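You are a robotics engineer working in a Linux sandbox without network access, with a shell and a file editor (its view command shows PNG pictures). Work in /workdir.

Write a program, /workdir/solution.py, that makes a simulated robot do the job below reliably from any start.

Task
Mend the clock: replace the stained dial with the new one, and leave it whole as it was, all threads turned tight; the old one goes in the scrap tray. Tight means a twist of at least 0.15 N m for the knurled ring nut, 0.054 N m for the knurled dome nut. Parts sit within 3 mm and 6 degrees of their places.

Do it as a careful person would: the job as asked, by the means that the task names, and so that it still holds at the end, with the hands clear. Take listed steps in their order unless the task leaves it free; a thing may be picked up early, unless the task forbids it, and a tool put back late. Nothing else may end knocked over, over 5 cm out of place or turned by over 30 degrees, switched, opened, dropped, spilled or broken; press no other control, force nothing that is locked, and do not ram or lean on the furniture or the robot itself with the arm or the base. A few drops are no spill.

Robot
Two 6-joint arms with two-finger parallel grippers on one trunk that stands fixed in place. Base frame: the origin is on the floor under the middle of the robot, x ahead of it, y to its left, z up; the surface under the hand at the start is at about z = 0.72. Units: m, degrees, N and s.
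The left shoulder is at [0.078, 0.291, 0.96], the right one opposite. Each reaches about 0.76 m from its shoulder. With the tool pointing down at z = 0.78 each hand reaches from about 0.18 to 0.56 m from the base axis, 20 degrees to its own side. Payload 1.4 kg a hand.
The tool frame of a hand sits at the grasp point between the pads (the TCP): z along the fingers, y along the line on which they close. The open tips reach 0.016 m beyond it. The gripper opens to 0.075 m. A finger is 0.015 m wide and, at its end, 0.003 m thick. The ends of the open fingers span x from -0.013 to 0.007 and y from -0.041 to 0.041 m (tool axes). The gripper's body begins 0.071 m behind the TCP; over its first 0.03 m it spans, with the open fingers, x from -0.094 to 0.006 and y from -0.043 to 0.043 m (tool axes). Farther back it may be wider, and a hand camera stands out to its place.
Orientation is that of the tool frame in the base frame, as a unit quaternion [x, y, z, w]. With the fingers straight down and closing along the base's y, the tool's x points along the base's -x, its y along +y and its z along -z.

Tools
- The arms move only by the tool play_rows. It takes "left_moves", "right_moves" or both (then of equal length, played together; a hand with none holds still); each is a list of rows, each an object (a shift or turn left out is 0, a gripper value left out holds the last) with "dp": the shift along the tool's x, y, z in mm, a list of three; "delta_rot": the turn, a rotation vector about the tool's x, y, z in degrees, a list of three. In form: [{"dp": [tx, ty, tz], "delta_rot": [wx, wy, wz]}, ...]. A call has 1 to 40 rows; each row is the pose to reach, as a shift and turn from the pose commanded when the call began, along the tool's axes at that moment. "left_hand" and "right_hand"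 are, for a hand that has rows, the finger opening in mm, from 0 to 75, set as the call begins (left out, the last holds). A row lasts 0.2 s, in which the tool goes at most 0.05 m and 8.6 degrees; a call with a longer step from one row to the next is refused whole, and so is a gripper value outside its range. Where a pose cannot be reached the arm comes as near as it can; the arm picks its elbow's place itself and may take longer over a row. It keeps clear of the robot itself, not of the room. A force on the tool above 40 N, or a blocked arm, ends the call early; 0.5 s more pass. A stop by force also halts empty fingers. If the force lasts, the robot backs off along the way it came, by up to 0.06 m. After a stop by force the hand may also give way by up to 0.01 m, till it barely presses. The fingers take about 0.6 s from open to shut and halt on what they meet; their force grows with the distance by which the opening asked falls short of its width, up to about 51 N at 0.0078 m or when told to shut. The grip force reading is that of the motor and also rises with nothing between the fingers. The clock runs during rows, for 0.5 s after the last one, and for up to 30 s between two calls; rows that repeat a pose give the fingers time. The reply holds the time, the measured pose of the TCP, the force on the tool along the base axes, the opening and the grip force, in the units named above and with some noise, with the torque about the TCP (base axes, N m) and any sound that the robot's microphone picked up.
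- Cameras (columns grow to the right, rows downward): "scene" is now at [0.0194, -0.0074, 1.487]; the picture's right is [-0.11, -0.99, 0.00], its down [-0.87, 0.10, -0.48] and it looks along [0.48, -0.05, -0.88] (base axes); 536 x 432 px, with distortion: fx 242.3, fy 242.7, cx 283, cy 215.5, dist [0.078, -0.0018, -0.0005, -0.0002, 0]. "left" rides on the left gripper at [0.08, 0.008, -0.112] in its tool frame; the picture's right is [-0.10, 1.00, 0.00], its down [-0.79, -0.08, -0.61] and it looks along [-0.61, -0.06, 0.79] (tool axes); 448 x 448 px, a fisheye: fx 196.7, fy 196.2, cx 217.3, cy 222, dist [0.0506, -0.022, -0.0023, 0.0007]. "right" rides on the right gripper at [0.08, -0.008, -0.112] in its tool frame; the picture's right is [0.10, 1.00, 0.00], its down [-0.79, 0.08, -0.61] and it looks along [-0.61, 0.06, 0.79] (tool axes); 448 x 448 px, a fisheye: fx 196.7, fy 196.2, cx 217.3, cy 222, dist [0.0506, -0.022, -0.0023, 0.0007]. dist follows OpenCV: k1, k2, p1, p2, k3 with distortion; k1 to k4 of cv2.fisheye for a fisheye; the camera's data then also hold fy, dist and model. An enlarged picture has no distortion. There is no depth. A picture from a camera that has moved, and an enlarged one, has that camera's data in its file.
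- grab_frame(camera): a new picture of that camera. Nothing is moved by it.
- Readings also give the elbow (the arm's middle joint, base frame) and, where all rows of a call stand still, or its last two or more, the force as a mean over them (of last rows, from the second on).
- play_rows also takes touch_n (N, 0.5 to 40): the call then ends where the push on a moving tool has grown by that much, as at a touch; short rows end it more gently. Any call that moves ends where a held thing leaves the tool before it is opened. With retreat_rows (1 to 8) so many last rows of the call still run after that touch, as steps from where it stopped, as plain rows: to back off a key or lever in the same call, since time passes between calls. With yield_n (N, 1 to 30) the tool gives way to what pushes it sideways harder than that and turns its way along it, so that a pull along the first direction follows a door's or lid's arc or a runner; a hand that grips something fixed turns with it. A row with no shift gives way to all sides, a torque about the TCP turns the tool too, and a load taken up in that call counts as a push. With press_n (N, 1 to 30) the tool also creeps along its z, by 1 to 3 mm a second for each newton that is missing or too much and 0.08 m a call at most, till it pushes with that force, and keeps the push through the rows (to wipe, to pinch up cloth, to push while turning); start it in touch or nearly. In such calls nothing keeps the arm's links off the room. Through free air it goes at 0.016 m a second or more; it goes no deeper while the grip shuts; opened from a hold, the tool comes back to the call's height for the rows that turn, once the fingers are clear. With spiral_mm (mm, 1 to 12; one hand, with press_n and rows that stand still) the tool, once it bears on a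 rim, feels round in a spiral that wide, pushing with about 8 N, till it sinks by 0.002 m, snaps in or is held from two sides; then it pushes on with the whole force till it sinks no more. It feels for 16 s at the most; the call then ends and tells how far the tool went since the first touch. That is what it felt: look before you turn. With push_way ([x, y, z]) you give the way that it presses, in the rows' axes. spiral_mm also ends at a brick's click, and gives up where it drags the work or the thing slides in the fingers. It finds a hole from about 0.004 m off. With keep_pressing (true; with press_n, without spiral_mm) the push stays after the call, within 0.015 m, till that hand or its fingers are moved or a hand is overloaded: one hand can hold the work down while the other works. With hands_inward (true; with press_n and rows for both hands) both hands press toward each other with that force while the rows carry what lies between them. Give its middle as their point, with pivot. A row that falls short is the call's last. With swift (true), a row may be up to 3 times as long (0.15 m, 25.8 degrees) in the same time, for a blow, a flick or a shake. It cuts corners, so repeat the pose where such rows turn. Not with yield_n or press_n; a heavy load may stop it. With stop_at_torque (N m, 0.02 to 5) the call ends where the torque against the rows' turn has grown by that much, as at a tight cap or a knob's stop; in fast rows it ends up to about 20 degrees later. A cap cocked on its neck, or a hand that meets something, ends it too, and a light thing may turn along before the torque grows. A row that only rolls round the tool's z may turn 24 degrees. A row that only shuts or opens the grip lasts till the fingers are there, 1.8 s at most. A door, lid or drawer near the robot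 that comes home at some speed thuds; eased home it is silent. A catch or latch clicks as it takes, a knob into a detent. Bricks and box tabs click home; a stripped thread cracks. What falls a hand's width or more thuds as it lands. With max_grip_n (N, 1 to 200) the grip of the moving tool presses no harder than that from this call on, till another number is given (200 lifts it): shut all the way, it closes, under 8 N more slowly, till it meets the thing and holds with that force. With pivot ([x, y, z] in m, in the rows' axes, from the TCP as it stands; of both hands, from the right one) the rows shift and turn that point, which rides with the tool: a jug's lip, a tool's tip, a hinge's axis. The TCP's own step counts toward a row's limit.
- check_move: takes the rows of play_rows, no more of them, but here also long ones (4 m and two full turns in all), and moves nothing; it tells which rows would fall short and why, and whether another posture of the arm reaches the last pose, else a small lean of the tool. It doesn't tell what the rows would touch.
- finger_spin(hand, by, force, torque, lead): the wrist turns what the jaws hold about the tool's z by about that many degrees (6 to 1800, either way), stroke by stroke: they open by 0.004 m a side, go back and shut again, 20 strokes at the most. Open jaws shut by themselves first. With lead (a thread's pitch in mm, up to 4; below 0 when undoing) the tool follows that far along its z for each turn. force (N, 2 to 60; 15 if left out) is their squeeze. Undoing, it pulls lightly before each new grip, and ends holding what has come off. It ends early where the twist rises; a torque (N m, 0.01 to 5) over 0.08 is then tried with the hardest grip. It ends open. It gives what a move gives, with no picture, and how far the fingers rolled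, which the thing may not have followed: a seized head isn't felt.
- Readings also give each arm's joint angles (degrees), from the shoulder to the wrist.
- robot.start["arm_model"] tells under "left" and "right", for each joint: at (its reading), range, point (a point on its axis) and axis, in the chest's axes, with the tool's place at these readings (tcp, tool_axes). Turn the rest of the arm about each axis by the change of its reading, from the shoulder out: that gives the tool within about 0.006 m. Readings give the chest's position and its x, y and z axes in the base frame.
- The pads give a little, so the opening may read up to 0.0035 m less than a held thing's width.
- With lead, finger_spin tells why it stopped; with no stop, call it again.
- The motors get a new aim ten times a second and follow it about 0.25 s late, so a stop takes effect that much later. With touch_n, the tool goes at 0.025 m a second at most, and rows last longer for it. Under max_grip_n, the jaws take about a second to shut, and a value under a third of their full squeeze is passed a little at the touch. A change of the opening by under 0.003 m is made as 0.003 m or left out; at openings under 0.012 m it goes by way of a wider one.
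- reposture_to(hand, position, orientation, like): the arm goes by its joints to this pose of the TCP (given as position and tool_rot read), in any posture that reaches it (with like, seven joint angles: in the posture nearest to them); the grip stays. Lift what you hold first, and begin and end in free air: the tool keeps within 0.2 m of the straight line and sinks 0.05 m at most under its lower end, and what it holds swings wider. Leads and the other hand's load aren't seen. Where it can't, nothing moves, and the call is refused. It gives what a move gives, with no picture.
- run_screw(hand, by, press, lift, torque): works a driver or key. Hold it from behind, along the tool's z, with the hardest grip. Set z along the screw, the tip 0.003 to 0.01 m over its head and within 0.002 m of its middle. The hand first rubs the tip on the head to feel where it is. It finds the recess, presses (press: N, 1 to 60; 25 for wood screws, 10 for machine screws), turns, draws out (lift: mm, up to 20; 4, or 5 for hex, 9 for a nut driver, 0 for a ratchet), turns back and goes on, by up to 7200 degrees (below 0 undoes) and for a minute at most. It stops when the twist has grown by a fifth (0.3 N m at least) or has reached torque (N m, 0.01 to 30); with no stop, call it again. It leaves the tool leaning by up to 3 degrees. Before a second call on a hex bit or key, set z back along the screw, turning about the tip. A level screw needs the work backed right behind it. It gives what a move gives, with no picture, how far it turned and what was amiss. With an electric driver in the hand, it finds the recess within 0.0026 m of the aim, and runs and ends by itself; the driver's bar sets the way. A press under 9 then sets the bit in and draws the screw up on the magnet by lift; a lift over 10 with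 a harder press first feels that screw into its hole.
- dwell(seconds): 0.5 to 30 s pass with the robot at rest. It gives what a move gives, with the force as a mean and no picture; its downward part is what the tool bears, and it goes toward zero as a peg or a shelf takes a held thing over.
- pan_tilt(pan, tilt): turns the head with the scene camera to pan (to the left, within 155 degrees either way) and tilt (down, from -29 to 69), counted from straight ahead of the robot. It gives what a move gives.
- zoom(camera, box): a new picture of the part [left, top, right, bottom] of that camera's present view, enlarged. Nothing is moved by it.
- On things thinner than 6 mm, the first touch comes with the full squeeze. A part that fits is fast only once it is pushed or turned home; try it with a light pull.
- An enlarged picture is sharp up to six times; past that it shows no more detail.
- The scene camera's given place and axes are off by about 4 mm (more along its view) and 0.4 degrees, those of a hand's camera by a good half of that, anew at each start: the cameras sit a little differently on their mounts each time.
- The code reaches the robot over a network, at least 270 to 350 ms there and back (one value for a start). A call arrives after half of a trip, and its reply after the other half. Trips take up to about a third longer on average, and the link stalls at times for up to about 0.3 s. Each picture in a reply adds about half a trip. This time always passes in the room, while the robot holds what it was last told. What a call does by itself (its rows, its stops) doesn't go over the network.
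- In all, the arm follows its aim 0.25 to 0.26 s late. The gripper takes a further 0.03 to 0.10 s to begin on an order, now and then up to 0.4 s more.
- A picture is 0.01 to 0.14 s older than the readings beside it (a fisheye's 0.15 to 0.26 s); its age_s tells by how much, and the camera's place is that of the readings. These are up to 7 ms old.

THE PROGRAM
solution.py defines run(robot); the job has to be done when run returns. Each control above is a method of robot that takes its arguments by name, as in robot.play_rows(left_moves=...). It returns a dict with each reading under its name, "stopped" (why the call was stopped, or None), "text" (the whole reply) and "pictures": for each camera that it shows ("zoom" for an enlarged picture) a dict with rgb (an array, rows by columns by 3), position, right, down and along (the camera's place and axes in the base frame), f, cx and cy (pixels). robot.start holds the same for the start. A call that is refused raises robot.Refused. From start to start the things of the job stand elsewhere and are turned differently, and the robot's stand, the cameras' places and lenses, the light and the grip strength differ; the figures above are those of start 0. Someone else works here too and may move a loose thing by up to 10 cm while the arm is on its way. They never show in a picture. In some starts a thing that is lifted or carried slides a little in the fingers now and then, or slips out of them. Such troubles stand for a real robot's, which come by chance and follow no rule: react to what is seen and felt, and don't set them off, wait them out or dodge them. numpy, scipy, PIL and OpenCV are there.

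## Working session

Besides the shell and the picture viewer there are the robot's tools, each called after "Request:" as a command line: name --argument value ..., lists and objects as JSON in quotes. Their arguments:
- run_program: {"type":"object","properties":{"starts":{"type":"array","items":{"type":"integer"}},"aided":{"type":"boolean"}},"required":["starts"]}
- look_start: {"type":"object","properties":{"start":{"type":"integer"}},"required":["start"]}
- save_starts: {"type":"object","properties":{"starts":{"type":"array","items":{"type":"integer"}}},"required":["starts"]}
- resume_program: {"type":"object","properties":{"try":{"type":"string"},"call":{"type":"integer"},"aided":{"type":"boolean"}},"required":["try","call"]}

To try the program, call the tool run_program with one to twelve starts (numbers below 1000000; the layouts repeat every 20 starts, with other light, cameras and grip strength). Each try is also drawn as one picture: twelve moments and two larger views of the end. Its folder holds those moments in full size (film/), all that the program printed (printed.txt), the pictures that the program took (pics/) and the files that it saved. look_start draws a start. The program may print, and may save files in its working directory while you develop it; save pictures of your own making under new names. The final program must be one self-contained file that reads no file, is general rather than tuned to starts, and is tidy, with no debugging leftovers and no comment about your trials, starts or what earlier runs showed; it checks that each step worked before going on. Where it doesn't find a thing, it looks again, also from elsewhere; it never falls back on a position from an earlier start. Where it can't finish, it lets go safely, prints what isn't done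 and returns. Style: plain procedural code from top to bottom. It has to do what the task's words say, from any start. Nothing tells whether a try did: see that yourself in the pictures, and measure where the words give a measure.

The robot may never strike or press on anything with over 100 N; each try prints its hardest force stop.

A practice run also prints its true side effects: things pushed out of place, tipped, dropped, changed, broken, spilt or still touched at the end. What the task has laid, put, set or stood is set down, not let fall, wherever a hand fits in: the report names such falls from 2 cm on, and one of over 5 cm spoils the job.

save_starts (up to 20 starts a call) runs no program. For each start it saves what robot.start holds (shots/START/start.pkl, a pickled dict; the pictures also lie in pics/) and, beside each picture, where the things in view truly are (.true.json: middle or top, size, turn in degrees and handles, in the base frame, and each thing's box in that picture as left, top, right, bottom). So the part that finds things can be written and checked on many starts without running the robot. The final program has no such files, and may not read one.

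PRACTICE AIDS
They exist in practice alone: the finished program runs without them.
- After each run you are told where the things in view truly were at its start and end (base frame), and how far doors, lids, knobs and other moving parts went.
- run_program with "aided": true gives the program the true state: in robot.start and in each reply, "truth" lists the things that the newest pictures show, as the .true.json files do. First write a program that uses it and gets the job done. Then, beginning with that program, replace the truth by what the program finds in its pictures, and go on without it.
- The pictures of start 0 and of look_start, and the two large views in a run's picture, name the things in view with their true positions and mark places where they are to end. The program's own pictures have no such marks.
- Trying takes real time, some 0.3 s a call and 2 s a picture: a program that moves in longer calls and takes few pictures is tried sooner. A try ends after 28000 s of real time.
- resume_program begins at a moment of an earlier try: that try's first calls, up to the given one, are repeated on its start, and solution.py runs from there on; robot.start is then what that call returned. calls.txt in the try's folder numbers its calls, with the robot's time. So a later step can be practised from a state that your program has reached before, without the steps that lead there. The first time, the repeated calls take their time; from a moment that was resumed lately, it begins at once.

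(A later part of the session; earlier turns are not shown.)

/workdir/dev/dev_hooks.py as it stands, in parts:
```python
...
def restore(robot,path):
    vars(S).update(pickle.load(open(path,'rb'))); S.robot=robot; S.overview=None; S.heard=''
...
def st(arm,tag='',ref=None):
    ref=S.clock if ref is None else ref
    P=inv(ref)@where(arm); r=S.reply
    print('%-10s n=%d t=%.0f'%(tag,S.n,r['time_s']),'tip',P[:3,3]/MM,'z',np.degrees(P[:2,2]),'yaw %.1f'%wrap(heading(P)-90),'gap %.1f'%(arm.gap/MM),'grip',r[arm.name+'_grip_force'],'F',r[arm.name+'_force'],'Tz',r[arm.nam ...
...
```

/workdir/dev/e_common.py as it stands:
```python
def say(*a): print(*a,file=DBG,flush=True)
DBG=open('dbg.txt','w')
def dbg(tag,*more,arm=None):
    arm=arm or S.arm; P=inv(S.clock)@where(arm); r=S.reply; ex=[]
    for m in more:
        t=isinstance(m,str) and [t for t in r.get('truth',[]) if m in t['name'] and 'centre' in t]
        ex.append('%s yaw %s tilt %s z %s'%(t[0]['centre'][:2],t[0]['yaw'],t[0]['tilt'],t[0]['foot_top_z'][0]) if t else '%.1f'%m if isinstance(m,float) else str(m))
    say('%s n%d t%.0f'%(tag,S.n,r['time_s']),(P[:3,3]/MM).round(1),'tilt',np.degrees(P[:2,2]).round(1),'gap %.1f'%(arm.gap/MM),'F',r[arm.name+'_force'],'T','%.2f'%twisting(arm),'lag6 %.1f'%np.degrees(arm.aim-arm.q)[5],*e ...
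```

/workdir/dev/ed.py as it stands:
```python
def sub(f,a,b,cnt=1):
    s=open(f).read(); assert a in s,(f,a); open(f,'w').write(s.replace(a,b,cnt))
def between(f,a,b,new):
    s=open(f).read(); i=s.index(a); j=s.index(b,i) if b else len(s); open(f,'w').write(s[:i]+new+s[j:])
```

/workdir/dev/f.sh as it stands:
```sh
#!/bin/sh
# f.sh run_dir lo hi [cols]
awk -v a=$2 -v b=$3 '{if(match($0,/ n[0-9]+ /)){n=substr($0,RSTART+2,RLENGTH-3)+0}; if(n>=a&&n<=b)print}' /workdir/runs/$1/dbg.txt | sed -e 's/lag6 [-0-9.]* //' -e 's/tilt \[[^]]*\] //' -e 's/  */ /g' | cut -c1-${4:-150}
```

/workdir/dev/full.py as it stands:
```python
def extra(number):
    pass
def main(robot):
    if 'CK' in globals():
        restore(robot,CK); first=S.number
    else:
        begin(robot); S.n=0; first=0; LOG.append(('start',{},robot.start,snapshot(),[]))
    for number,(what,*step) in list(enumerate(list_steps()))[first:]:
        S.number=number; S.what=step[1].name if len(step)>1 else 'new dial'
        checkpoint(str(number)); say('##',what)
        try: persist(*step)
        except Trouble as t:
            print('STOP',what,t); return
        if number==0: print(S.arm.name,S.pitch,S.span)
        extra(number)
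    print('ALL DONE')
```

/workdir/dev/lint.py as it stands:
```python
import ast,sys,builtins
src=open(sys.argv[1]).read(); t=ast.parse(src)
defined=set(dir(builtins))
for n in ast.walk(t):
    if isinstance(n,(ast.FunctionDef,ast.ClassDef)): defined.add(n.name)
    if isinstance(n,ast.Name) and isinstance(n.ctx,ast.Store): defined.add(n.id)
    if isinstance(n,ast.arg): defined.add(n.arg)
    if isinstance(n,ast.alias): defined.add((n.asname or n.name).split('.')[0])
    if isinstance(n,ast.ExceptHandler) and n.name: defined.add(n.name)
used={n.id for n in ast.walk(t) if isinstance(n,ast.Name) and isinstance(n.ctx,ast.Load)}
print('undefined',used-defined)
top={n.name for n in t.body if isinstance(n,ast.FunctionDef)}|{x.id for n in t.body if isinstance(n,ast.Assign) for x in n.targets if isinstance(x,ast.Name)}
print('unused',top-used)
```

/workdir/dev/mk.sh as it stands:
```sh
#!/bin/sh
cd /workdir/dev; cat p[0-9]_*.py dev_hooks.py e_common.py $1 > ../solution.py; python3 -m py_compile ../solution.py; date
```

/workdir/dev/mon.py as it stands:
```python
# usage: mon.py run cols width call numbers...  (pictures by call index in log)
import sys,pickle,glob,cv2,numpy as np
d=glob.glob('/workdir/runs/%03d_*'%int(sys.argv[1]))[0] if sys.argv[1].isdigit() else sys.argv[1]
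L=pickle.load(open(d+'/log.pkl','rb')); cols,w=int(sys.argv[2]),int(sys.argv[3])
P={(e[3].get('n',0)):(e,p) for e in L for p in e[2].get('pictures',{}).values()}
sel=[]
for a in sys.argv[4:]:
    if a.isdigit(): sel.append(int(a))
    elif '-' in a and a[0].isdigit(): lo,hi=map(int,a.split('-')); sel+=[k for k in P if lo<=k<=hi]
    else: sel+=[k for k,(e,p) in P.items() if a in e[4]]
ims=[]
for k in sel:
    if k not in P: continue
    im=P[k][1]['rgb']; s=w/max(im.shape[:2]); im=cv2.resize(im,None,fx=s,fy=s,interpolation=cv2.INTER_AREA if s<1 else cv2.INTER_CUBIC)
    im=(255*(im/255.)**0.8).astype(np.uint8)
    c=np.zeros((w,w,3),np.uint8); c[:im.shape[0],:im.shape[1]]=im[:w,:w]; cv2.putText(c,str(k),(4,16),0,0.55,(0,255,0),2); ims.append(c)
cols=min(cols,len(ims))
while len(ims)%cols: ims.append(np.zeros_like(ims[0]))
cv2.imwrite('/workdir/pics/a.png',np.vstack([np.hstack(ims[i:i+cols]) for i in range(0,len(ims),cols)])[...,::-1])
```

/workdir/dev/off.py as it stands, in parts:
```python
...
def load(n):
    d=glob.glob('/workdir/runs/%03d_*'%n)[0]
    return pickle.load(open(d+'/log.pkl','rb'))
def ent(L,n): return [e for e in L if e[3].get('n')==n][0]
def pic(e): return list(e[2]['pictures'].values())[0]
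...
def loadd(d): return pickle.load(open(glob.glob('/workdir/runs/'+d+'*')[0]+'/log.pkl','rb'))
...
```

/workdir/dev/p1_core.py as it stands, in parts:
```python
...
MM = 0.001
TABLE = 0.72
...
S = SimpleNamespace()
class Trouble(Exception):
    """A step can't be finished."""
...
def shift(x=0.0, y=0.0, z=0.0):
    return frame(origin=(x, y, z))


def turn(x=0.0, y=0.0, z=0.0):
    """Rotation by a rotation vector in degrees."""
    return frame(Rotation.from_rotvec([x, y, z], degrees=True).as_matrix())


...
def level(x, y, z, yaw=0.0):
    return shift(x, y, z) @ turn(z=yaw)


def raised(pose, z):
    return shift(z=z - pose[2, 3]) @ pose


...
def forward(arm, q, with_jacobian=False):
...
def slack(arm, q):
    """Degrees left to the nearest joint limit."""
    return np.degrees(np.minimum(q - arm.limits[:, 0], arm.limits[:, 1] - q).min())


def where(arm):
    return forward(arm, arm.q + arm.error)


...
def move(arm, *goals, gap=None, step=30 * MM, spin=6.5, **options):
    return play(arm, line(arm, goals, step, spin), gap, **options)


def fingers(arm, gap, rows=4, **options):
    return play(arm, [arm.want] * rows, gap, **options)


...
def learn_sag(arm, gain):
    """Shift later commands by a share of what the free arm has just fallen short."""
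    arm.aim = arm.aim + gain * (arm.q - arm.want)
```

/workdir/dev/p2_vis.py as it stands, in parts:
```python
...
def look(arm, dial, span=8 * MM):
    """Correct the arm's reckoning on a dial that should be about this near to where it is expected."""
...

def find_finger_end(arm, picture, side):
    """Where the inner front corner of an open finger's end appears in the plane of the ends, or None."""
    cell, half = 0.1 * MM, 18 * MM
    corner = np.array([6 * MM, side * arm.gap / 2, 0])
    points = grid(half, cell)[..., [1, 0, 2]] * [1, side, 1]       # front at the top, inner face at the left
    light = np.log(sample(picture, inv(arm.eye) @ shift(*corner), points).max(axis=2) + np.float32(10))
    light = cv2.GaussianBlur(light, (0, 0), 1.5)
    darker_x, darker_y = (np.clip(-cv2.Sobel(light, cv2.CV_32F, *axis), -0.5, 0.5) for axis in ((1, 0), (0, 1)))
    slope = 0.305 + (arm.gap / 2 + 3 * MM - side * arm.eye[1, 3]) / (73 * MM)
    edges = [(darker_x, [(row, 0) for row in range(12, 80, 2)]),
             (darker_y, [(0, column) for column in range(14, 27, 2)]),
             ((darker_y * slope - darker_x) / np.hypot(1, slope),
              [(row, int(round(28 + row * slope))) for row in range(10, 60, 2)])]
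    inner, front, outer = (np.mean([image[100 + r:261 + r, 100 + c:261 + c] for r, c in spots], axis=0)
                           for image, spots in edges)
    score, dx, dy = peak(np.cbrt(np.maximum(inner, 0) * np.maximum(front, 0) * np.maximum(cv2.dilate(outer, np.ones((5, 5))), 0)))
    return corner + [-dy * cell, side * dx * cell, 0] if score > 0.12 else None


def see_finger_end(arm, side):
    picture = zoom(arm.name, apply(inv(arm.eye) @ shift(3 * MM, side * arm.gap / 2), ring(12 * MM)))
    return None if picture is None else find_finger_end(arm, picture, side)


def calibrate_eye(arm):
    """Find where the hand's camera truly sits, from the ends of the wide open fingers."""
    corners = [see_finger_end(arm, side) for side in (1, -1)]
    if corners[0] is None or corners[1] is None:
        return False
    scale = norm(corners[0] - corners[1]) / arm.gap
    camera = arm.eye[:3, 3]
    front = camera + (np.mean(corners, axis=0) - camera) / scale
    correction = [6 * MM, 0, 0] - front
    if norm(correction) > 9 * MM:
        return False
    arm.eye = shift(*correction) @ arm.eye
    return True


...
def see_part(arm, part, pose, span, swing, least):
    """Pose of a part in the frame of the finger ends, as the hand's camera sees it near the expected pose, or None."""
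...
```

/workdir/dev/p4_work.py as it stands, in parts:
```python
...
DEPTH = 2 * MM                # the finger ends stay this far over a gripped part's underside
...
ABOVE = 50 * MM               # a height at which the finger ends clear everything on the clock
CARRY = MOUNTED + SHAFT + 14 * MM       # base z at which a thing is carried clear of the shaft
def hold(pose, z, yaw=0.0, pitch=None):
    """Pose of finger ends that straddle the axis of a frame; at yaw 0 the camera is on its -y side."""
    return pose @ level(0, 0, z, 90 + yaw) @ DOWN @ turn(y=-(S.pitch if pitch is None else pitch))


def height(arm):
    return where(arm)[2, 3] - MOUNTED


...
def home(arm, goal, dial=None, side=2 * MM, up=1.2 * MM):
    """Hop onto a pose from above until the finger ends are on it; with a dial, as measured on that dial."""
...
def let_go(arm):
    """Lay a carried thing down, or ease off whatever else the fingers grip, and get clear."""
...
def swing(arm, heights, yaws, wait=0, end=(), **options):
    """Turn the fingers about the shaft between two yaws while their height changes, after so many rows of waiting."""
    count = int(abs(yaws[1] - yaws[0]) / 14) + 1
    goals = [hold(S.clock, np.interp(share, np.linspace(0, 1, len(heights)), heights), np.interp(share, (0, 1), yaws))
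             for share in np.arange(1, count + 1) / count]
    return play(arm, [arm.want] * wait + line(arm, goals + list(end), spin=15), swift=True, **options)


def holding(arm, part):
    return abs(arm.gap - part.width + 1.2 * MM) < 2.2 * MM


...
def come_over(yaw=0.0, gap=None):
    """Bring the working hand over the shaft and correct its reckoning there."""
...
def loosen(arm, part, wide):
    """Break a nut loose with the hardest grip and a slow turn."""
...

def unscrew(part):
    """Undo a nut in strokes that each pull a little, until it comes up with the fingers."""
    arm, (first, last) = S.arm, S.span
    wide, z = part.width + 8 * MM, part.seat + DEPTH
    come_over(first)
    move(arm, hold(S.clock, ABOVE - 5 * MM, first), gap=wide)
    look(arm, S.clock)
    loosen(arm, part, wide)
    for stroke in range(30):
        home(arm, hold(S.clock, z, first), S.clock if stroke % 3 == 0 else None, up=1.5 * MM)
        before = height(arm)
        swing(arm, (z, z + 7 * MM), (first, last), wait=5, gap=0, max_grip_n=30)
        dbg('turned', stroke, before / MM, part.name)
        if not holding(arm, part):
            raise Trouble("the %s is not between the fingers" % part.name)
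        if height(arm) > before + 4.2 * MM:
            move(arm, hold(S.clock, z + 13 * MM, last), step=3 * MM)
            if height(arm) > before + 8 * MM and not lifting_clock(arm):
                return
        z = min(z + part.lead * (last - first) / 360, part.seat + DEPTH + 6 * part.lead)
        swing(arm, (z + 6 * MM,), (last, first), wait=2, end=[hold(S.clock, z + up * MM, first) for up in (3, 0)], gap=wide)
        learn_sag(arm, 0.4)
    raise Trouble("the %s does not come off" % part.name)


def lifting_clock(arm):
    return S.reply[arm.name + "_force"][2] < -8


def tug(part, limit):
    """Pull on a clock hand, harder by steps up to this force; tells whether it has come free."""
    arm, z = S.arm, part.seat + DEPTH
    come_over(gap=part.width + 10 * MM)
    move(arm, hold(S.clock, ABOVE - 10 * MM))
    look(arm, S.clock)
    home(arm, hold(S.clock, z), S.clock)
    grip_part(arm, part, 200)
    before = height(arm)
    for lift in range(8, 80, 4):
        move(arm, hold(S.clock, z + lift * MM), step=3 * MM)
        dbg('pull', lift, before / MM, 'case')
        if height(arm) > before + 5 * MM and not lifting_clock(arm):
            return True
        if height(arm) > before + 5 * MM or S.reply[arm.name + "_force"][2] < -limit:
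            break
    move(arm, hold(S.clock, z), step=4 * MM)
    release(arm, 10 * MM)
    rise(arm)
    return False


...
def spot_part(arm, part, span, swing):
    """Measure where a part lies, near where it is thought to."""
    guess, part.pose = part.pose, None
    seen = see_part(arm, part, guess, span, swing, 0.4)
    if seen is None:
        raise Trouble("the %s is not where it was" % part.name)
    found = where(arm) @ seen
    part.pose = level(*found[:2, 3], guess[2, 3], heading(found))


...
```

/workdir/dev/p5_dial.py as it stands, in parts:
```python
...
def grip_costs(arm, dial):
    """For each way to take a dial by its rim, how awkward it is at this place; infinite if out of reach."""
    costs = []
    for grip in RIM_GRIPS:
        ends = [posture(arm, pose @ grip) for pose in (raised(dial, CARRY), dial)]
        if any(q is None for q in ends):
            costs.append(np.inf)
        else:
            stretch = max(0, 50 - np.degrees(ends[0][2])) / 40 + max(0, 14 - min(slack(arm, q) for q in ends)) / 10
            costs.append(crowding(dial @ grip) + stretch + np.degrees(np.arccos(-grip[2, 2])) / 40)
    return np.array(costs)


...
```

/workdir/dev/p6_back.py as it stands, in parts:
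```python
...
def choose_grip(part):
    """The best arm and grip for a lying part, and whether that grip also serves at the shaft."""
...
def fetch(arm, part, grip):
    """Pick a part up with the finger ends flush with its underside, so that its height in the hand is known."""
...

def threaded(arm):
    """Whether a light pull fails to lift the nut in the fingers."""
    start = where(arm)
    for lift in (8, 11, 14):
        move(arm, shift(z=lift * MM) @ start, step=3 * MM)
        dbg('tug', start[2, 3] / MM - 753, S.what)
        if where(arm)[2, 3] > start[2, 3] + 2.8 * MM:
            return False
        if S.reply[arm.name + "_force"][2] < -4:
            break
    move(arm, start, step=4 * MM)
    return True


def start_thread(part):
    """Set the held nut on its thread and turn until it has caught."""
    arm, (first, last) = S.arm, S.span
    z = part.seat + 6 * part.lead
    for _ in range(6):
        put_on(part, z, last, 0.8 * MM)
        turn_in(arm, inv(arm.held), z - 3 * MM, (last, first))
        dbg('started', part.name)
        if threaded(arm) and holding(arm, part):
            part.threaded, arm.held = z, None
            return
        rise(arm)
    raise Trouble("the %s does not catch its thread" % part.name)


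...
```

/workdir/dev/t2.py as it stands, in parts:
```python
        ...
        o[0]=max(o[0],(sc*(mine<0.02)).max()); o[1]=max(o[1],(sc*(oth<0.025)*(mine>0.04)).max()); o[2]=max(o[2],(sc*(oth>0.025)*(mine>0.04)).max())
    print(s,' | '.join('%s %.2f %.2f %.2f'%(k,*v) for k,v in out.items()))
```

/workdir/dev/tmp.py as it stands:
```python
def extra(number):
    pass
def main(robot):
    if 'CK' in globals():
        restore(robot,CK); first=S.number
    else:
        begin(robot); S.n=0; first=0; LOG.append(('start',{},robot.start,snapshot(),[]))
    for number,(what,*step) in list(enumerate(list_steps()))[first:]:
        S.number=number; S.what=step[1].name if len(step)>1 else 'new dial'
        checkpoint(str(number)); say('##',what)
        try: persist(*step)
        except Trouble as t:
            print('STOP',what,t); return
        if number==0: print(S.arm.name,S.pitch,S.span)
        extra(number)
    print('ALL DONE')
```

View /workdir/pics/a.png

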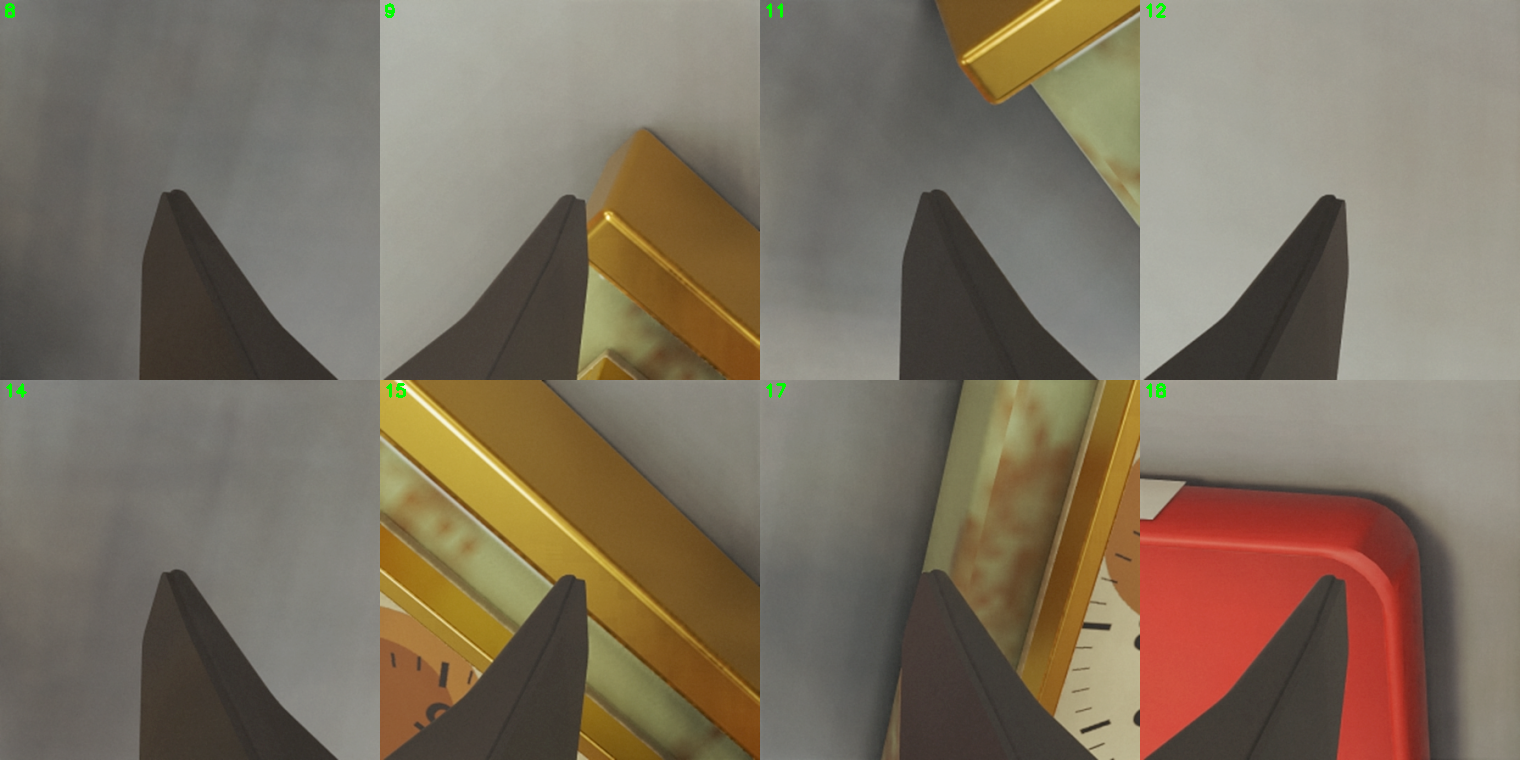

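```bash
cd /workdir/dev; cat > t3.py <<'E'
from off import *
import glob
src=open('p2_vis.py').read(); i=src.index('def find_finger_end'); j=src.index('def see_finger_end')
exec(src[i:j].replace("return corner + [-dy * cell, side * dx * cell, 0] if score > 0.12 else None","return corner + [-dy * cell, side * dx * cell, 0],score"))
for d in sorted(glob.glob('/workdir/runs/0[23][690]_*/log.pkl')):
    L=pickle.load(open(d,'rb')); E=[e for e in L if 'see_finger_end' in e[4]]
    if not E: continue
    for k in range(0,min(len(E),8),2):
        arm=E[k][3]['arm']; r=[find_finger_end(arm,pic(e),s) for e,s in zip(E[k:k+2],(1,-1))]; corners=[x[0] for x in r]
        scale = norm(corners[0] - corners[1]) / arm.gap; camera = arm.eye[:3, 3]; front = camera + (np.mean(corners, axis=0) - camera) / scale
        print(d.split('/')[-2],arm.name,'%.2f %.2f'%(r[0][1],r[1][1]),'scale %.3f'%scale,(np.array([6*MM,0,0])-front)/MM,(np.mean(corners,axis=0)/MM)[:2])
E
python3 t3.py | head -40
```

```text
026_start0 left 0.56 0.56 scale 0.984 [-2.93  0.18 -2.12] [10.1  -0.03]
026_start10 left 0.56 0.56 scale 0.991 [ 4.42  1.07 -1.18] [ 2.3  -0.98]
026_start14 right 0.54 0.56 scale 1.013 [-3.23  3.76  1.64] [ 8.33 -3.69]
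026_start16 right 0.56 0.56 scale 1.016 [2.59 1.38 2.03] [ 2.2  -1.25]
026_start19 right 0.56 0.18 scale 1.007 [ 1.58 -0.91  0.92] [3.89 0.98]
026_start2 right 0.56 0.56 scale 1.047 [-2.03  1.36  5.68] [ 4.75 -1.  ]
026_start3 left 0.56 0.56 scale 0.980 [-0.99 -1.66 -2.6 ] [8.45 1.8 ]
026_start5 right 0.56 0.34 scale 0.995 [-0.9  1.  -0.7] [ 7.29 -1.04]
029_start1 right 0.56 0.56 scale 0.984 [ 0.85  1.13 -2.13] [ 6.35 -1.27]
029_start4 right 0.56 0.55 scale 1.016 [-1.21 -0.71  1.95] [6.1  0.87]
029_start6 right 0.56 0.56 scale 0.969 [ 4.54  0.42 -4.08] [ 3.85 -0.69]
029_start7 right 0.56 0.56 scale 1.012 [-0.07  2.98  1.51] [ 5.2 -2.9]
029_start8 right 0.56 0.56 scale 1.048 [-1.2   2.55  5.8 ] [ 3.8  -2.24]
029_start9 right 0.56 0.56 scale 1.005 [0.67 2.11 0.65] [ 4.95 -2.07]
030_start11 right 0.56 0.56 scale 0.975 [ 1.93  0.   -3.21] [ 5.9  -0.23]
030_start12 right 0.56 0.56 scale 1.014 [1.04 1.04 1.73] [ 3.95 -0.93]
030_start13 right 0.56 0.56 scale 0.947 [ 6.19  0.15 -7.15] [ 4.   -0.65]
030_start13 right 0.56 0.56 scale 0.947 [ 6.14  0.15 -7.15] [ 4.05 -0.65]
030_start13 right 0.56 0.56 scale 0.948 [ 6.08  0.21 -6.96] [ 4.  -0.7]
030_start13 right 0.32 0.56 scale 0.940 [ 6.8   0.34 -8.09] [ 3.94 -0.89]
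030_start15 right 0.56 0.56 scale 1.007 [1.65 0.46 0.85] [ 3.85 -0.4 ]
030_start17 left 0.56 0.56 scale 0.981 [-0.07 -1.82 -2.42] [7.45 1.95]
030_start18 right 0.56 0.56 scale 1.027 [-4.8   0.66  3.37] [ 8.95 -0.43]
```

```bash
cd /workdir; dev/f.sh 030_start17 398 432 150 | grep -v tile; python3 dev/mon.py runs/030_start17 4 380 $(grep -E "see hour" runs/030_start17/dbg.txt | sed 's/.* n\([0-9]*\) .*/\1/' | head -4)
```

```text
 see hour hand n400 0.55 [11.55 15.36] 0.5 like 0
 see hour hand n403 0.51 [0.36 1.99] 0.5 like 0
land n405 t940 [ 29.9 -121.2 -29.6] gap 33.1 F [-3.6, 1.3, 8.6] T 0.02 7
 see hour hand n407 0.37 [-0.26 -0.67] 0.0 like 0
MISHAP 407 the hour hand is not where it was
grip hour hand 0.00 left 0 0 True
grip hour hand 0.00 left 0 0 True
 see hour hand n423 0.54 [-3.94 -0.86] -2.5 like 0
 see hour hand n426 0.53 [-1.83 -0.4 ] 1.0 like 0
land n428 t971 [ 33.5 -121.8 -32.8] gap 33.4 F [-2.6, 0.6, 6.1] T 0.02 7
 see hour hand n430 0.35 [ 0.75 -0.04] 1.0 like 0
MISHAP 430 the hour hand is not where it was
```

View /workdir/pics/a.png

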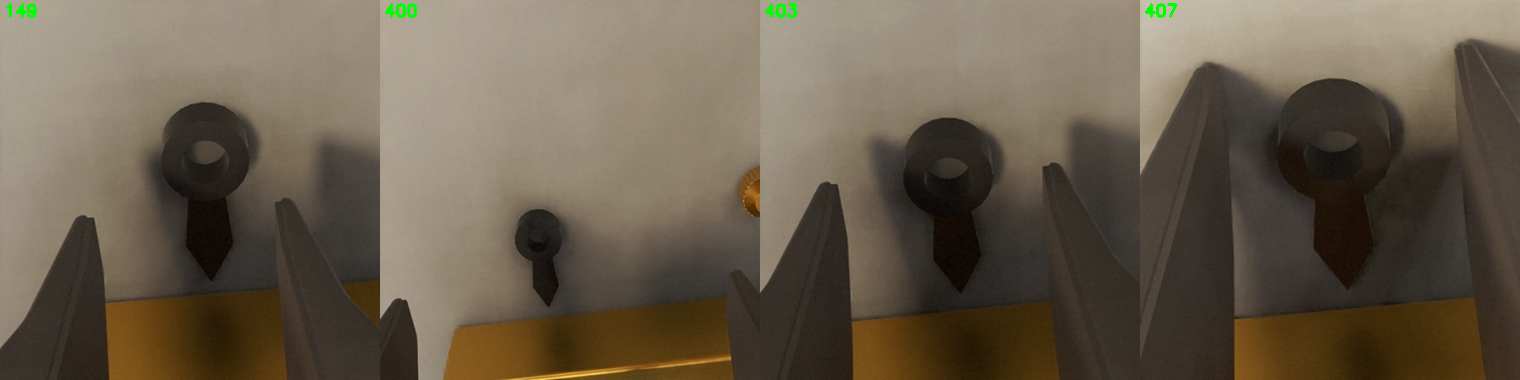

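```bash
cd /workdir; dev/f.sh 030_start15 250 352 130 | cut -c1-130 | grep -v "^ \[" | head -70
```

```text
 held n251 [ 0. -0.1 0. -0. -0. -0. ]
 veins n252 0.91 [8.18 1.08 5. ] -1.0
 held n257 [-0. 0. -0. 0. -0. 0.]
 veins n258 0.90 [3.43 4.91 3. ] 0.0
hover n258 t568 [50.4 -3.8 41. ] gap 3.1 F [1.5, -3.3, -1.2] T 0.02 [0.416, -0.038] yaw -90.0 tilt 1 z 0.787 [0.413, -0.04] yaw -9
 held n269 [-0. -0.1 0.3 0.1 0.3 0.1]
 veins n270 0.89 [0.56 1.3 0. ] 0.0
hover n270 t588 [51.2 -2.9 47.3] gap 3.1 F [-0.7, -1.5, -0.3] T 0.02 [0.416, -0.039] yaw -90.0 tilt 1 z 0.795 [0.413, -0.04] yaw -
MISHAP 280 the left hand does not get to its place
land n285 t619 [-233.8 39.9 -35.2] gap 3.1 F [-1.0, 1.0, 1.4] T 0.02 7
down n286 t622 [-234.5 39.6 -35. ] gap 3.1 F [2.3, -1.9, 3.3] T 0.01 lag6 -0.1
carry 1.419938111433591 left [0.05 0. 0. ] [ 0. 0.41 -0.91]
 look n297 [35.94 -5.3 -9.93] [-0.1 0.39 0.16]
 look n299 [ 1.43 -2.7 -1.3 ] [ 0.02 -0.23 0.58]
 look n301 [ 0.53 -2.44 -1.95] [-0.07 -0.26 0.36]
 look n303 [-0.07 -0.04 -0.64] [ 0.05 0.09 -0.08]
dial gripped n304 t651 [-218.5 96. -27.3] gap 3.1 F [-3.2, 0.1, 1.3] T 0.01 [0.501, -0.294] yaw -90.0 tilt 0 z 0.724 [0.569, 0.171
MISHAP 306 stopped in row 6 (left hand): the held thing left the tool; the commanded pose is now the measured one
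carry 0.9947545245424856 left [0.05 0. 0. ] [ 0. 0.21 -0.98]
 look n314 [1.51 3.08 2.74] [ 0.02 -0.22 -0.32]
 look n316 [-1.15 0.97 -0.94] [0.07 0.15 0. ]
 look n318 [ 0.81 0.35 -1.53] [-0.06 -0.11 -0. ]
dial gripped n319 t677 [-216.7 87.1 -28.2] gap 3.1 F [-1.6, 0.9, 2.2] T 0.01 [0.501, -0.294] yaw -90.0 tilt 0 z 0.724 [0.561, 0.17
dial up n321 t681 [-216.2 85.7 41.8] gap 3.1 F [-0.2, 0.7, -1.6] T 0.03 [0.501, -0.294] yaw -90.0 tilt 0 z 0.724 [0.56, 0.169] yaw
 held n322 [-0.8 0.3 -0.5 -0. -0.1 -0. ]
 held n324 [ 0. -0. -0.1 -0. -0.1 -0. ]
 veins n325 0.92 [5.52 1.85 5. ] -0.5
 held n331 [-0. -0. 0.1 0. 0.1 -0. ]
 veins n332 0.91 [3.39 3.52 1.5 ] -0.5
hover n332 t698 [50.9 -3.9 40.8] gap 3.1 F [2.1, -1.7, -0.2] T 0.04 [0.416, -0.038] yaw -89.0 tilt 1 z 0.786 [0.413, -0.04] yaw -9
 held n338 [-0. -0. 0.2 0. 0.2 0.1]
 veins n339 0.91 [5.99 7.02 8.5 ] 0.5
hover n339 t710 [49. -7.1 33.6] gap 3.1 F [1.2, -1.3, -1.4] T 0.02 [0.418, -0.039] yaw -90.0 tilt 1 z 0.787 [0.413, -0.04] yaw -90
MISHAP 349 the left hand does not get to its place
```

```bash
cd /workdir/dev; cat > t4.py <<'E'
from off import *
import sys
L=loadd(sys.argv[1]); hand=sys.argv[2]
for n in range(int(sys.argv[3]),int(sys.argv[4])+1):
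    e=ent(L,n); st=e[3]; a=st['arms'][hand]
    if 'left_position' not in e[2]: continue
    vars(S).update(st)
    C=inv(S.clock); H=a.held if a.held is not None else np.eye(4)
    w=(C@forward(a,a.want+a.error)@H)[:3,3]/MM; p=(C@where(a)@H)[:3,3]/MM
    tr=[t['centre'] for t in e[2].get('truth',[]) if sys.argv[5] in t['name'] and 'centre' in t]
    print(n,e[4][-4:-2],'want',w.round(1),'is-want',(p-w).round(1),'q',np.degrees(a.q).round(0),'dq',np.degrees(a.q-a.want).round(1),'lean',a.lean.round(1),tr)
E
python3 t4.py 030_start15 left 250 280 "new dial" | sed 's/  */ /g' | cut -c1-230
```

```text
250 ['fit_dial', 'insert_dial'] want [-0. -0. 45.] is-want [ 0.9 0.3 -1.1] q [48. 71. 29. 67. 98. 51.] dq [-0.1 0.8 -1.4 0.6 -0.2 0.3] lean [ 1. 1. -1. 1. 1. 1.] [[0.42, -0.034, 0.794]]
253 ['insert_dial', 'home'] want [-0. -0. 42.] is-want [3.4 3.1 9.6] q [49. 76. 16. 74. 99. 50.] dq [-0. 1.1 -4.5 2.4 -0.1 -0.1] lean [ 1. -1. 1. -1. 0.8 -1. ] [[0.419, -0.039, 0.805]]
254 ['insert_dial', 'home'] want [-0. -0. 42.] is-want [-0.1 -1.3 -2.5] q [49. 79. 14. 76. 99. 51.] dq [-0. 4. -7.3 4.3 -0.2 0.5] lean [ 1. -1. 1. -1. 0.8 -1. ] [[0.421, -0.041, 0.8]]
255 ['insert_dial', 'home'] want [-0. -0. 42.] is-want [-0.9 1.4 -6.6] q [49. 76. 19. 72. 99. 49.] dq [ 0.1 1.5 -1.4 0.3 0.3 -0.9] lean [ 1. -1. 1. -1. 0.8 -1. ] [[0.416, -0.037, 0.789]]
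256 ['insert_dial', 'home'] want [-0. -0. 42.] is-want [0. 1.2 0.5] q [49. 75. 20. 72. 99. 50.] dq [ 0. 0.2 -0.4 0.1 0.1 -0.6] lean [ 1. -1. 1. -1. 0.8 -1. ] [[0.416, -0.038, 0.796]]
259 ['insert_dial', 'home'] want [-0. -0. 42.] is-want [0. 0.3 7.2] q [49. 75. 18. 73. 99. 50.] dq [ 0. -3.9 5.9 -3.3 0.1 -0.3] lean [ 0.1 -1. 1. -1. 0.7 -1. ] [[0.419, -0.041, 0.806]]
260 ['insert_dial', 'home'] want [-0. -0. 42.] is-want [-2.4 -1.7 3.3] q [49. 75. 20. 72. 99. 50.] dq [ 0. -4.4 7.9 -4.2 0.1 -0.2] lean [ 0.1 -1. 1. -1. 0.7 -1. ] [[0.417, -0.039, 0.803]]
261 ['insert_dial', 'home'] want [-0. -0. 42.] is-want [ 0.1 -0.7 3.2] q [49. 76. 17. 74. 99. 50.] dq [ 0.1 -2.9 4.9 -2.8 -0. 0. ] lean [ 0.1 -1. 1. -1. 0.7 -1. ] [[0.418, -0.04, 0.802]]
262 ['insert_dial', 'home'] want [-0. -0. 42.] is-want [-4.2 -5.8 -6.3] q [49. 79. 13. 76. 98. 51.] dq [-0.1 0.1 1.5 0.1 -0.3 0.8] lean [ 0.1 -1. 1. -1. 0.7 -1. ] [[0.419, -0.041, 0.801]]
263 ['insert_dial', 'home'] want [-0. -0. 42.] is-want [-3.2 -2.8 -4.6] q [49. 77. 17. 73. 99. 50.] dq [-0. -2.2 5.4 -2.9 -0.1 0. ] lean [ 0.1 -1. 1. -1. 0.7 -1. ] [[0.416, -0.037, 0.794]]
264 ['insert_dial', 'home'] want [-0. -0. 42.] is-want [-4.4 -3.2 -0.2] q [49. 75. 19. 73. 99. 50.] dq [ 0. -3.6 7.3 -3.5 0.1 -0.4] lean [ 0.1 -1. 1. -1. 0.7 -1. ] [[0.416, -0.037, 0.799]]
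265 ['insert_dial', 'home'] want [-0. -0. 42.] is-want [-7.3 -6.7 -8. ] q [49. 73. 25. 69. 99. 50.] dq [ 0.1 -5.6 12.9 -7.1 0.1 -0.2] lean [ 0.1 -1. 1. -1. 0.7 -1. ] [[0.416, -0.037, 0.791]]
266 ['insert_dial', 'home'] want [-0. -0. 42.] is-want [-3.3 -2.2 3.8] q [49. 74. 21. 71. 99. 50.] dq [ 0. -5.1 9.3 -4.9 0.1 -0.3] lean [ 0.1 -1. 1. -1. 0.7 -1. ] [[0.418, -0.039, 0.803]]
267 ['insert_dial', 'home'] want [-0. -0. 42.] is-want [-0.2 -1.1 5.1] q [49. 76. 17. 73. 99. 50.] dq [ 0.1 -3.4 5.5 -2.9 0. 0. ] lean [ 0.1 -1. 1. -1. 0.7 -1. ] [[0.417, -0.04, 0.804]]
268 ['insert_dial', 'home'] want [-0. -0. 42.] is-want [-2. -2.2 3.3] q [49. 75. 19. 73. 99. 50.] dq [ 0. -4. 7.2 -3.8 0. 0. ] lean [ 0.1 -1. 1. -1. 0.7 -1. ] [[0.416, -0.039, 0.802]]
271 ['insert_dial', 'home'] want [-0. 0. 42.] is-want [-7.6 -6. -4.3] q [48. 75. 20. 72. 98. 50.] dq [-0.1 -3.9 8.8 -4.1 -0.1 0.1] lean [-0.9 -1. 1. -1. -1. -1. ] [[0.415, -0.035, 0.795]]
272 ['insert_dial', 'home'] want [-0. 0. 42.] is-want [ -8.6 -7.8 -11.1] q [48. 74. 23. 70. 98. 50.] dq [-0.2 -4.7 11.9 -6.3 -0.4 0.2] lean [-0.9 -1. 1. -1. -1. -1. ] [[0.415, -0.036, 0.788]]
273 ['insert_dial', 'home'] want [-0. 0. 42.] is-want [ 0.3 -0.6 7.8] q [49. 75. 17. 73. 98. 50.] dq [-0.1 -3.8 5.5 -3. -0.4 0.3] lean [-0.9 -1. 1. -1. -1. -1. ] [[0.419, -0.041, 0.806]]
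274 ['insert_dial', 'home'] want [-0. 0. 42.] is-want [-6.8 -6.1 -2.9] q [48. 75. 21. 72. 98. 50.] dq [-0.1 -4.3 9.2 -4.3 -0.3 0.2] lean [-0.9 -1. 1. -1. -1. -1. ] [[0.415, -0.036, 0.796]]
275 ['insert_dial', 'home'] want [-0. 0. 42.] is-want [-7.8 -8.5 -7.3] q [49. 74. 24. 70. 98. 50.] dq [-0. -5.2 12. -6.1 -0.3 0.3] lean [-0.9 -1. 1. -1. -1. -1. ] [[0.415, -0.036, 0.792]]
276 ['insert_dial', 'home'] want [-0. 0. 42.] is-want [-1.1 -0.8 5.5] q [49. 75. 19. 72. 98. 50.] dq [-0.1 -4.3 7. -3.9 -0.3 -0. ] lean [-0.9 -1. 1. -1. -1. -1. ] [[0.419, -0.04, 0.805]]
277 ['insert_dial', 'home'] want [-0. 0. 42.] is-want [-7. -6.9 -5. ] q [49. 75. 21. 71. 98. 50.] dq [-0. -4.3 9.8 -4.8 -0.1 -0. ] lean [-0.9 -1. 1. -1. -1. -1. ] [[0.415, -0.036, 0.794]]
278 ['insert_dial', 'home'] want [-0. 0. 42.] is-want [-1.1 -1.2 3.8] q [49. 75. 18. 72. 98. 50.] dq [-0. -3.9 6.7 -3.8 -0.1 -0. ] lean [-0.9 -1. 1. -1. -1. -1. ] [[0.419, -0.039, 0.802]]
279 ['insert_dial', 'home'] want [-0. 0. 42.] is-want [-3.3 -3.2 0.9] q [49. 75. 18. 73. 98. 50.] dq [ 0. -3.6 6.9 -3.4 0. -0. ] lean [-0.9 -1. 1. -1. -1. -1. ] [[0.418, -0.037, 0.8]]
280 ['insert_dial', 'home'] want [-0. 0. 42.] is-want [-8.7 -7.8 -5.6] q [49. 74. 23. 71. 98. 50.] dq [-0. -4.9 11.1 -5.4 0. 0. ] lean [-0.9 -1. 1. -1. -1. -1. ] [[0.415, -0.035, 0.794]]
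```

```bash
cd /workdir/dev; cat > t5.py <<'E'
from off import *
import glob
for d in sorted(glob.glob('/workdir/runs/0[23][690]_*/log.pkl')):
    L=pickle.load(open(d,'rb')); E=[e for e in L if 'insert_dial' in e[4] and e[0]=='play_rows']
    if not E: continue
    a=[x for x in E[0][3]['arms'].values() if x.held is not None][0]; b=E[-4][3]['arms'][a.name]
    H=[e for e in E if 'home' in e[4]]; R=[e for e in E if 'lower' in e[4]]
    T=[e for e in L if 'take_dial' in e[4] and 'fit_dial' in e[4] and 'home' in e[4] and e[0]=='play_rows']
    t=[x for x in T[0][3]['arms'].values() if abs(x.gap-0.022)<0.004][0]
    print(d.split('/')[-2],a.name,'elbow %.0f'%np.degrees(a.q[2]),'end %.0f err %.1f'%(np.degrees(b.q[2]),np.degrees(b.error[2])),'homes',len(H),'rubs',len(R),'pitch %.0f'%np.degrees(np.arccos(-a.held[2,2])),'| take elbow %.0f homes %d'%(np.degrees(t.q[2]),len(T)))
E
python3 t5.py
```

```text
026_start0 left elbow 67 end 71 err 7.5 homes 3 rubs 6 pitch 24 | take elbow 45 homes 3
026_start10 left elbow 43 end 56 err -10.2 homes 7 rubs 16 pitch 12 | take elbow 71 homes 3
026_start14 right elbow 92 end 94 err 1.1 homes 1 rubs 14 pitch 0 | take elbow 23 homes 11
026_start16 right elbow 78 end 82 err 1.6 homes 4 rubs 62 pitch 0 | take elbow 97 homes 4
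026_start19 right elbow 114 end 120 err 1.5 homes 5 rubs 60 pitch 0 | take elbow 86 homes 3
026_start2 right elbow 64 end 68 err -7.5 homes 4 rubs 13 pitch 0 | take elbow 84 homes 2
026_start3 left elbow 60 end 64 err -0.9 homes 6 rubs 24 pitch 0 | take elbow 105 homes 3
026_start5 right elbow 93 end 96 err -1.1 homes 1 rubs 18 pitch 0 | take elbow 84 homes 3
029_start1 left elbow 53 end 57 err 1.2 homes 2 rubs 11 pitch 24 | take elbow 72 homes 2
029_start4 left elbow 73 end 77 err 1.5 homes 5 rubs 10 pitch 0 | take elbow 133 homes 1
029_start6 right elbow 116 end 120 err -1.5 homes 2 rubs 15 pitch 0 | take elbow 75 homes 1
029_start7 left elbow 52 end 56 err -1.8 homes 6 rubs 18 pitch 0 | take elbow 107 homes 2
029_start8 left elbow 55 end 58 err 4.2 homes 1 rubs 12 pitch 24 | take elbow 97 homes 2
029_start9 left elbow 57 end 60 err -2.1 homes 3 rubs 25 pitch 0 | take elbow 116 homes 1
030_start12 left elbow 50 end 59 err -3.6 homes 2 rubs 16 pitch 0 | take elbow 66 homes 6
030_start15 left elbow 29 end 64 err -0.1 homes 48 rubs 32 pitch 12 | take elbow 99 homes 10
030_start17 left elbow 50 end 46 err 14.0 homes 5 rubs 20 pitch 0 | take elbow 76 homes 2
030_start18 right elbow 69 end 74 err -3.1 homes 2 rubs 26 pitch 0 | take elbow 54 homes 2
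```

```bash
cd /workdir/dev; python3 - <<'E'
from ed import *
sub('p2_vis.py','if norm(correction) > 9 * MM:','if norm(correction) > 18 * MM:')
sub('p4_work.py','see_part(arm, part, guess, span, swing, 0.4)','see_part(arm, part, guess, span, swing, 0.22 + 4.5 * span)')
sub('p5_dial.py','''            stretch = max(0, 50 - np.degrees(ends[0][2])) / 40 + max(0, 14 - min(slack(arm, q) for q in ends)) / 10
''','''            stretch = np.interp(np.degrees(ends[0][2]), (20, 40, 50), (4, 0.3, 0))
            stretch += max(0, 14 - min(slack(arm, q) for q in ends)) / 10
''')
between('p6_back.py','def threaded(','def start_thread','')
between('p4_work.py','def unscrew(','def tug(','''def pull_up(arm):
    """The force with which the hand pulls upward."""
    return -S.reply[arm.name + "_force"][2]


def threaded(arm):
    """Whether a light pull fails to lift the nut in the fingers."""
    start = where(arm)
    for lift in range(8, 21, 3):
        move(arm, shift(z=lift * MM) @ start, step=4 * MM)
        gain = (where(arm)[2, 3] - start[2, 3]) / MM
        dbg('tug', lift, gain, S.what)
        if gain > 4 and pull_up(arm) < 8:
            return False
        if pull_up(arm) > 4.5 + gain:
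            break
    return True


def unscrew(part):
    """Undo a nut stroke by stroke until it comes up with the fingers."""
    arm, (first, last) = S.arm, S.span
    wide, z = part.width + 8 * MM, part.seat + DEPTH
    come_over(first)
    move(arm, hold(S.clock, ABOVE - 5 * MM, first), gap=wide)
    look(arm, S.clock)
    loosen(arm, part, wide)
    for stroke in range(30):
        home(arm, hold(S.clock, z, first), S.clock if stroke % 3 == 0 else None, up=1.5 * MM)
        swing(arm, (z, z + 5 * MM), (first, last), wait=5, gap=0, max_grip_n=30)
        dbg('turned', stroke, part.name)
        if not holding(arm, part):
            raise Trouble("the %s is not between the fingers" % part.name)
        if not threaded(arm):
            return
        z = min(z + part.lead * (last - first) / 360, part.seat + DEPTH + 6 * part.lead)
        swing(arm, (z + 6 * MM,), (last, first), wait=3, end=[hold(S.clock, z + up * MM, first) for up in (3, 0)], gap=wide)
        learn_sag(arm, 0.4)
    raise Trouble("the %s does not come off" % part.name)


''')
sub('p4_work.py','''        if height(arm) > before + 5 * MM and not lifting_clock(arm):
            return True
        if height(arm) > before + 5 * MM or S.reply[arm.name + "_force"][2] < -limit:''','''        if height(arm) > before + 5 * MM and pull_up(arm) < 8:
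            return True
        if height(arm) > before + 5 * MM or pull_up(arm) > limit:''')
E
cat > e_drop.py <<'E'
CK='/workdir/runs/029_start7/ck_5.pkl'
def tr(name):
    return [t for t in S.reply['truth'] if name in t['name'] and 'centre' in t][0]
def main(robot):
    restore(robot,CK); arm=S.arm; S.what='x'
    for part in S.parts:
        for k in range(4):
            try:
                a,grip,_=choose_grip(part); fetch(a,part,grip)
            except Trouble as t:
                print(part.name,t); let_go(arm); break
            goal=raised(part.spot,CARRY)@grip
            move(a,shift(0,0.02,0)@goal)
            move(a,goal@turn(3*(k%2),4*(k//2),0),goal,gap=a.gap+2.5*MM,step=10*MM); a.held=None
            fingers(a,a.gap+10*MM); move(a,goal)
            t=tr(part.name); print(part.name,t['centre'],'spot',part.spot[:2,3].round(3),'tilt',t['tilt'],'yaw',t['yaw'],S.heard[-30:]); S.heard=''
            c=np.array(t['centre']); back={'minute hand':0.019,'hour hand':0.0115}.get(part.name,0)
            part.pose=level(c[0],c[1],TABLE,t['yaw'])@shift(y=-back)
            if abs(t['tilt'])>20: break
E
./mk.sh e_drop.py; grep "checkpoint 5" ../runs/029_start7/dbg.txt
```

```text
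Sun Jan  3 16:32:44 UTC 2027
== checkpoint 5 call 231
```

Request:
resume_program --try "029_start7" --call 231 --aided true

```text
start 7: the program ran to its end; ended at 776 s after 212 calls; force stops 0; side effects: none; picture: runs/031_start7/film.png
truly, at the start (base frame, m): new dial middle [0.445, 0.212, 0.727], turned -76.0 degrees; knurled ring nut middle [0.42, -0.04, 0.757], turned -90.0 degrees; hour hand middle [0.432, -0.04, 0.765], turned -90.0 degrees; minute hand middle [0.439, -0.04, 0.774], turned -90.0 degrees; knurled dome nut middle [0.42, -0.04, 0.784], turned -90.0 degrees; stained dial middle [0.42, -0.04, 0.757], turned -90.0 degrees; scrap tray top [0.49, -0.3, 0.724], turned -90.0 degrees; onyx clock case middle [0.414, -0.04, 0.752], turned -90.0 degrees; scrap tray middle [0.49, -0.3, 0.734], turned -90.0 degrees; round gem middle [0.42, -0.51, 0.726], turned -90.0 degrees; rose attar vial middle [0.41, 0.445, 0.75], turned -78.0 degrees
truly, at the end (base frame, m): new dial middle [0.445, 0.212, 0.727], turned -76.0 degrees; knurled ring nut middle [0.387, -0.146, 0.724], turned -61.0 degrees; hour hand middle [0.295, 0.001, 0.724], turned -43.0 degrees; minute hand middle [0.33, -0.118, 0.722], turned 52.0 degrees; knurled dome nut middle [0.25, -0.092, 0.727], turned 120.0 degrees; stained dial middle [0.42, -0.04, 0.757], turned -90.0 degrees; scrap tray top [0.49, -0.3, 0.724], turned -90.0 degrees; onyx clock case middle [0.414, -0.04, 0.752], turned -90.0 degrees; scrap tray middle [0.49, -0.3, 0.734], turned -90.0 degrees; rose attar vial middle [0.41, 0.445, 0.75], turned -78.0 degrees; khus attar vial middle [0.36, 0.525, 0.75], turned -55.0 degrees; jasmine attar vial middle [0.49, 0.525, 0.75], turned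 -110.0 degrees; round gem middle [0.42, -0.51, 0.726], turned -90.0 degrees; attar gift stand middle [0.44, 0.705, 0.732], turned -90.0 degrees; small round gem middle [0.42, -0.58, 0.726], turned -90.0 degrees; drop gem middle [0.348, -0.579, 0.726], turned 60.0 degrees
dome nut [0.291, -0.067, 0.726] spot [ 0.29 -0.1 ] tilt 0 yaw 168.0 
dome nut [0.25, -0.092, 0.727] spot [ 0.29 -0.1 ] tilt 90 yaw 120.0 
minute hand [0.327, -0.13, 0.724] spot [ 0.31 -0.15] tilt 0 yaw -87.0 
minute hand [0.33, -0.118, 0.722] spot [ 0.31 -0.15] tilt 171 yaw 52.0 
hour hand [0.298, 0.0, 0.724] spot [ 0.29 -0.03] tilt 0 yaw -39.0 
hour hand [0.296, 0.002, 0.724] spot [ 0.29 -0.03] tilt 0 yaw -44.0 
hour hand [0.294, 0.006, 0.724] spot [ 0.29 -0.03] tilt 0 yaw -49.0 
hour hand [0.295, 0.001, 0.724] spot [ 0.29 -0.03] tilt 0 yaw -43.0 
ring nut [0.396, -0.149, 0.724] spot [ 0.4  -0.17] tilt 0 yaw -167.0 
ring nut [0.397, -0.149, 0.724] spot [ 0.4  -0.17] tilt 0 yaw -135.0 
ring nut [0.398, -0.148, 0.724] spot [ 0.4  -0.17] tilt 0 yaw -91.0 
ring nut [0.387, -0.146, 0.724] spot [ 0.4  -0.17] tilt 0 yaw -61.0
```

```bash
cd /workdir/dev; cat full.py > tmp.py; ./mk.sh tmp.py; python3 lint.py ../solution.py
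```

```text
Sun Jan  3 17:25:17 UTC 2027
undefined {'CK'}
unused {'snap', 'truth', 'run', 'st'}
```

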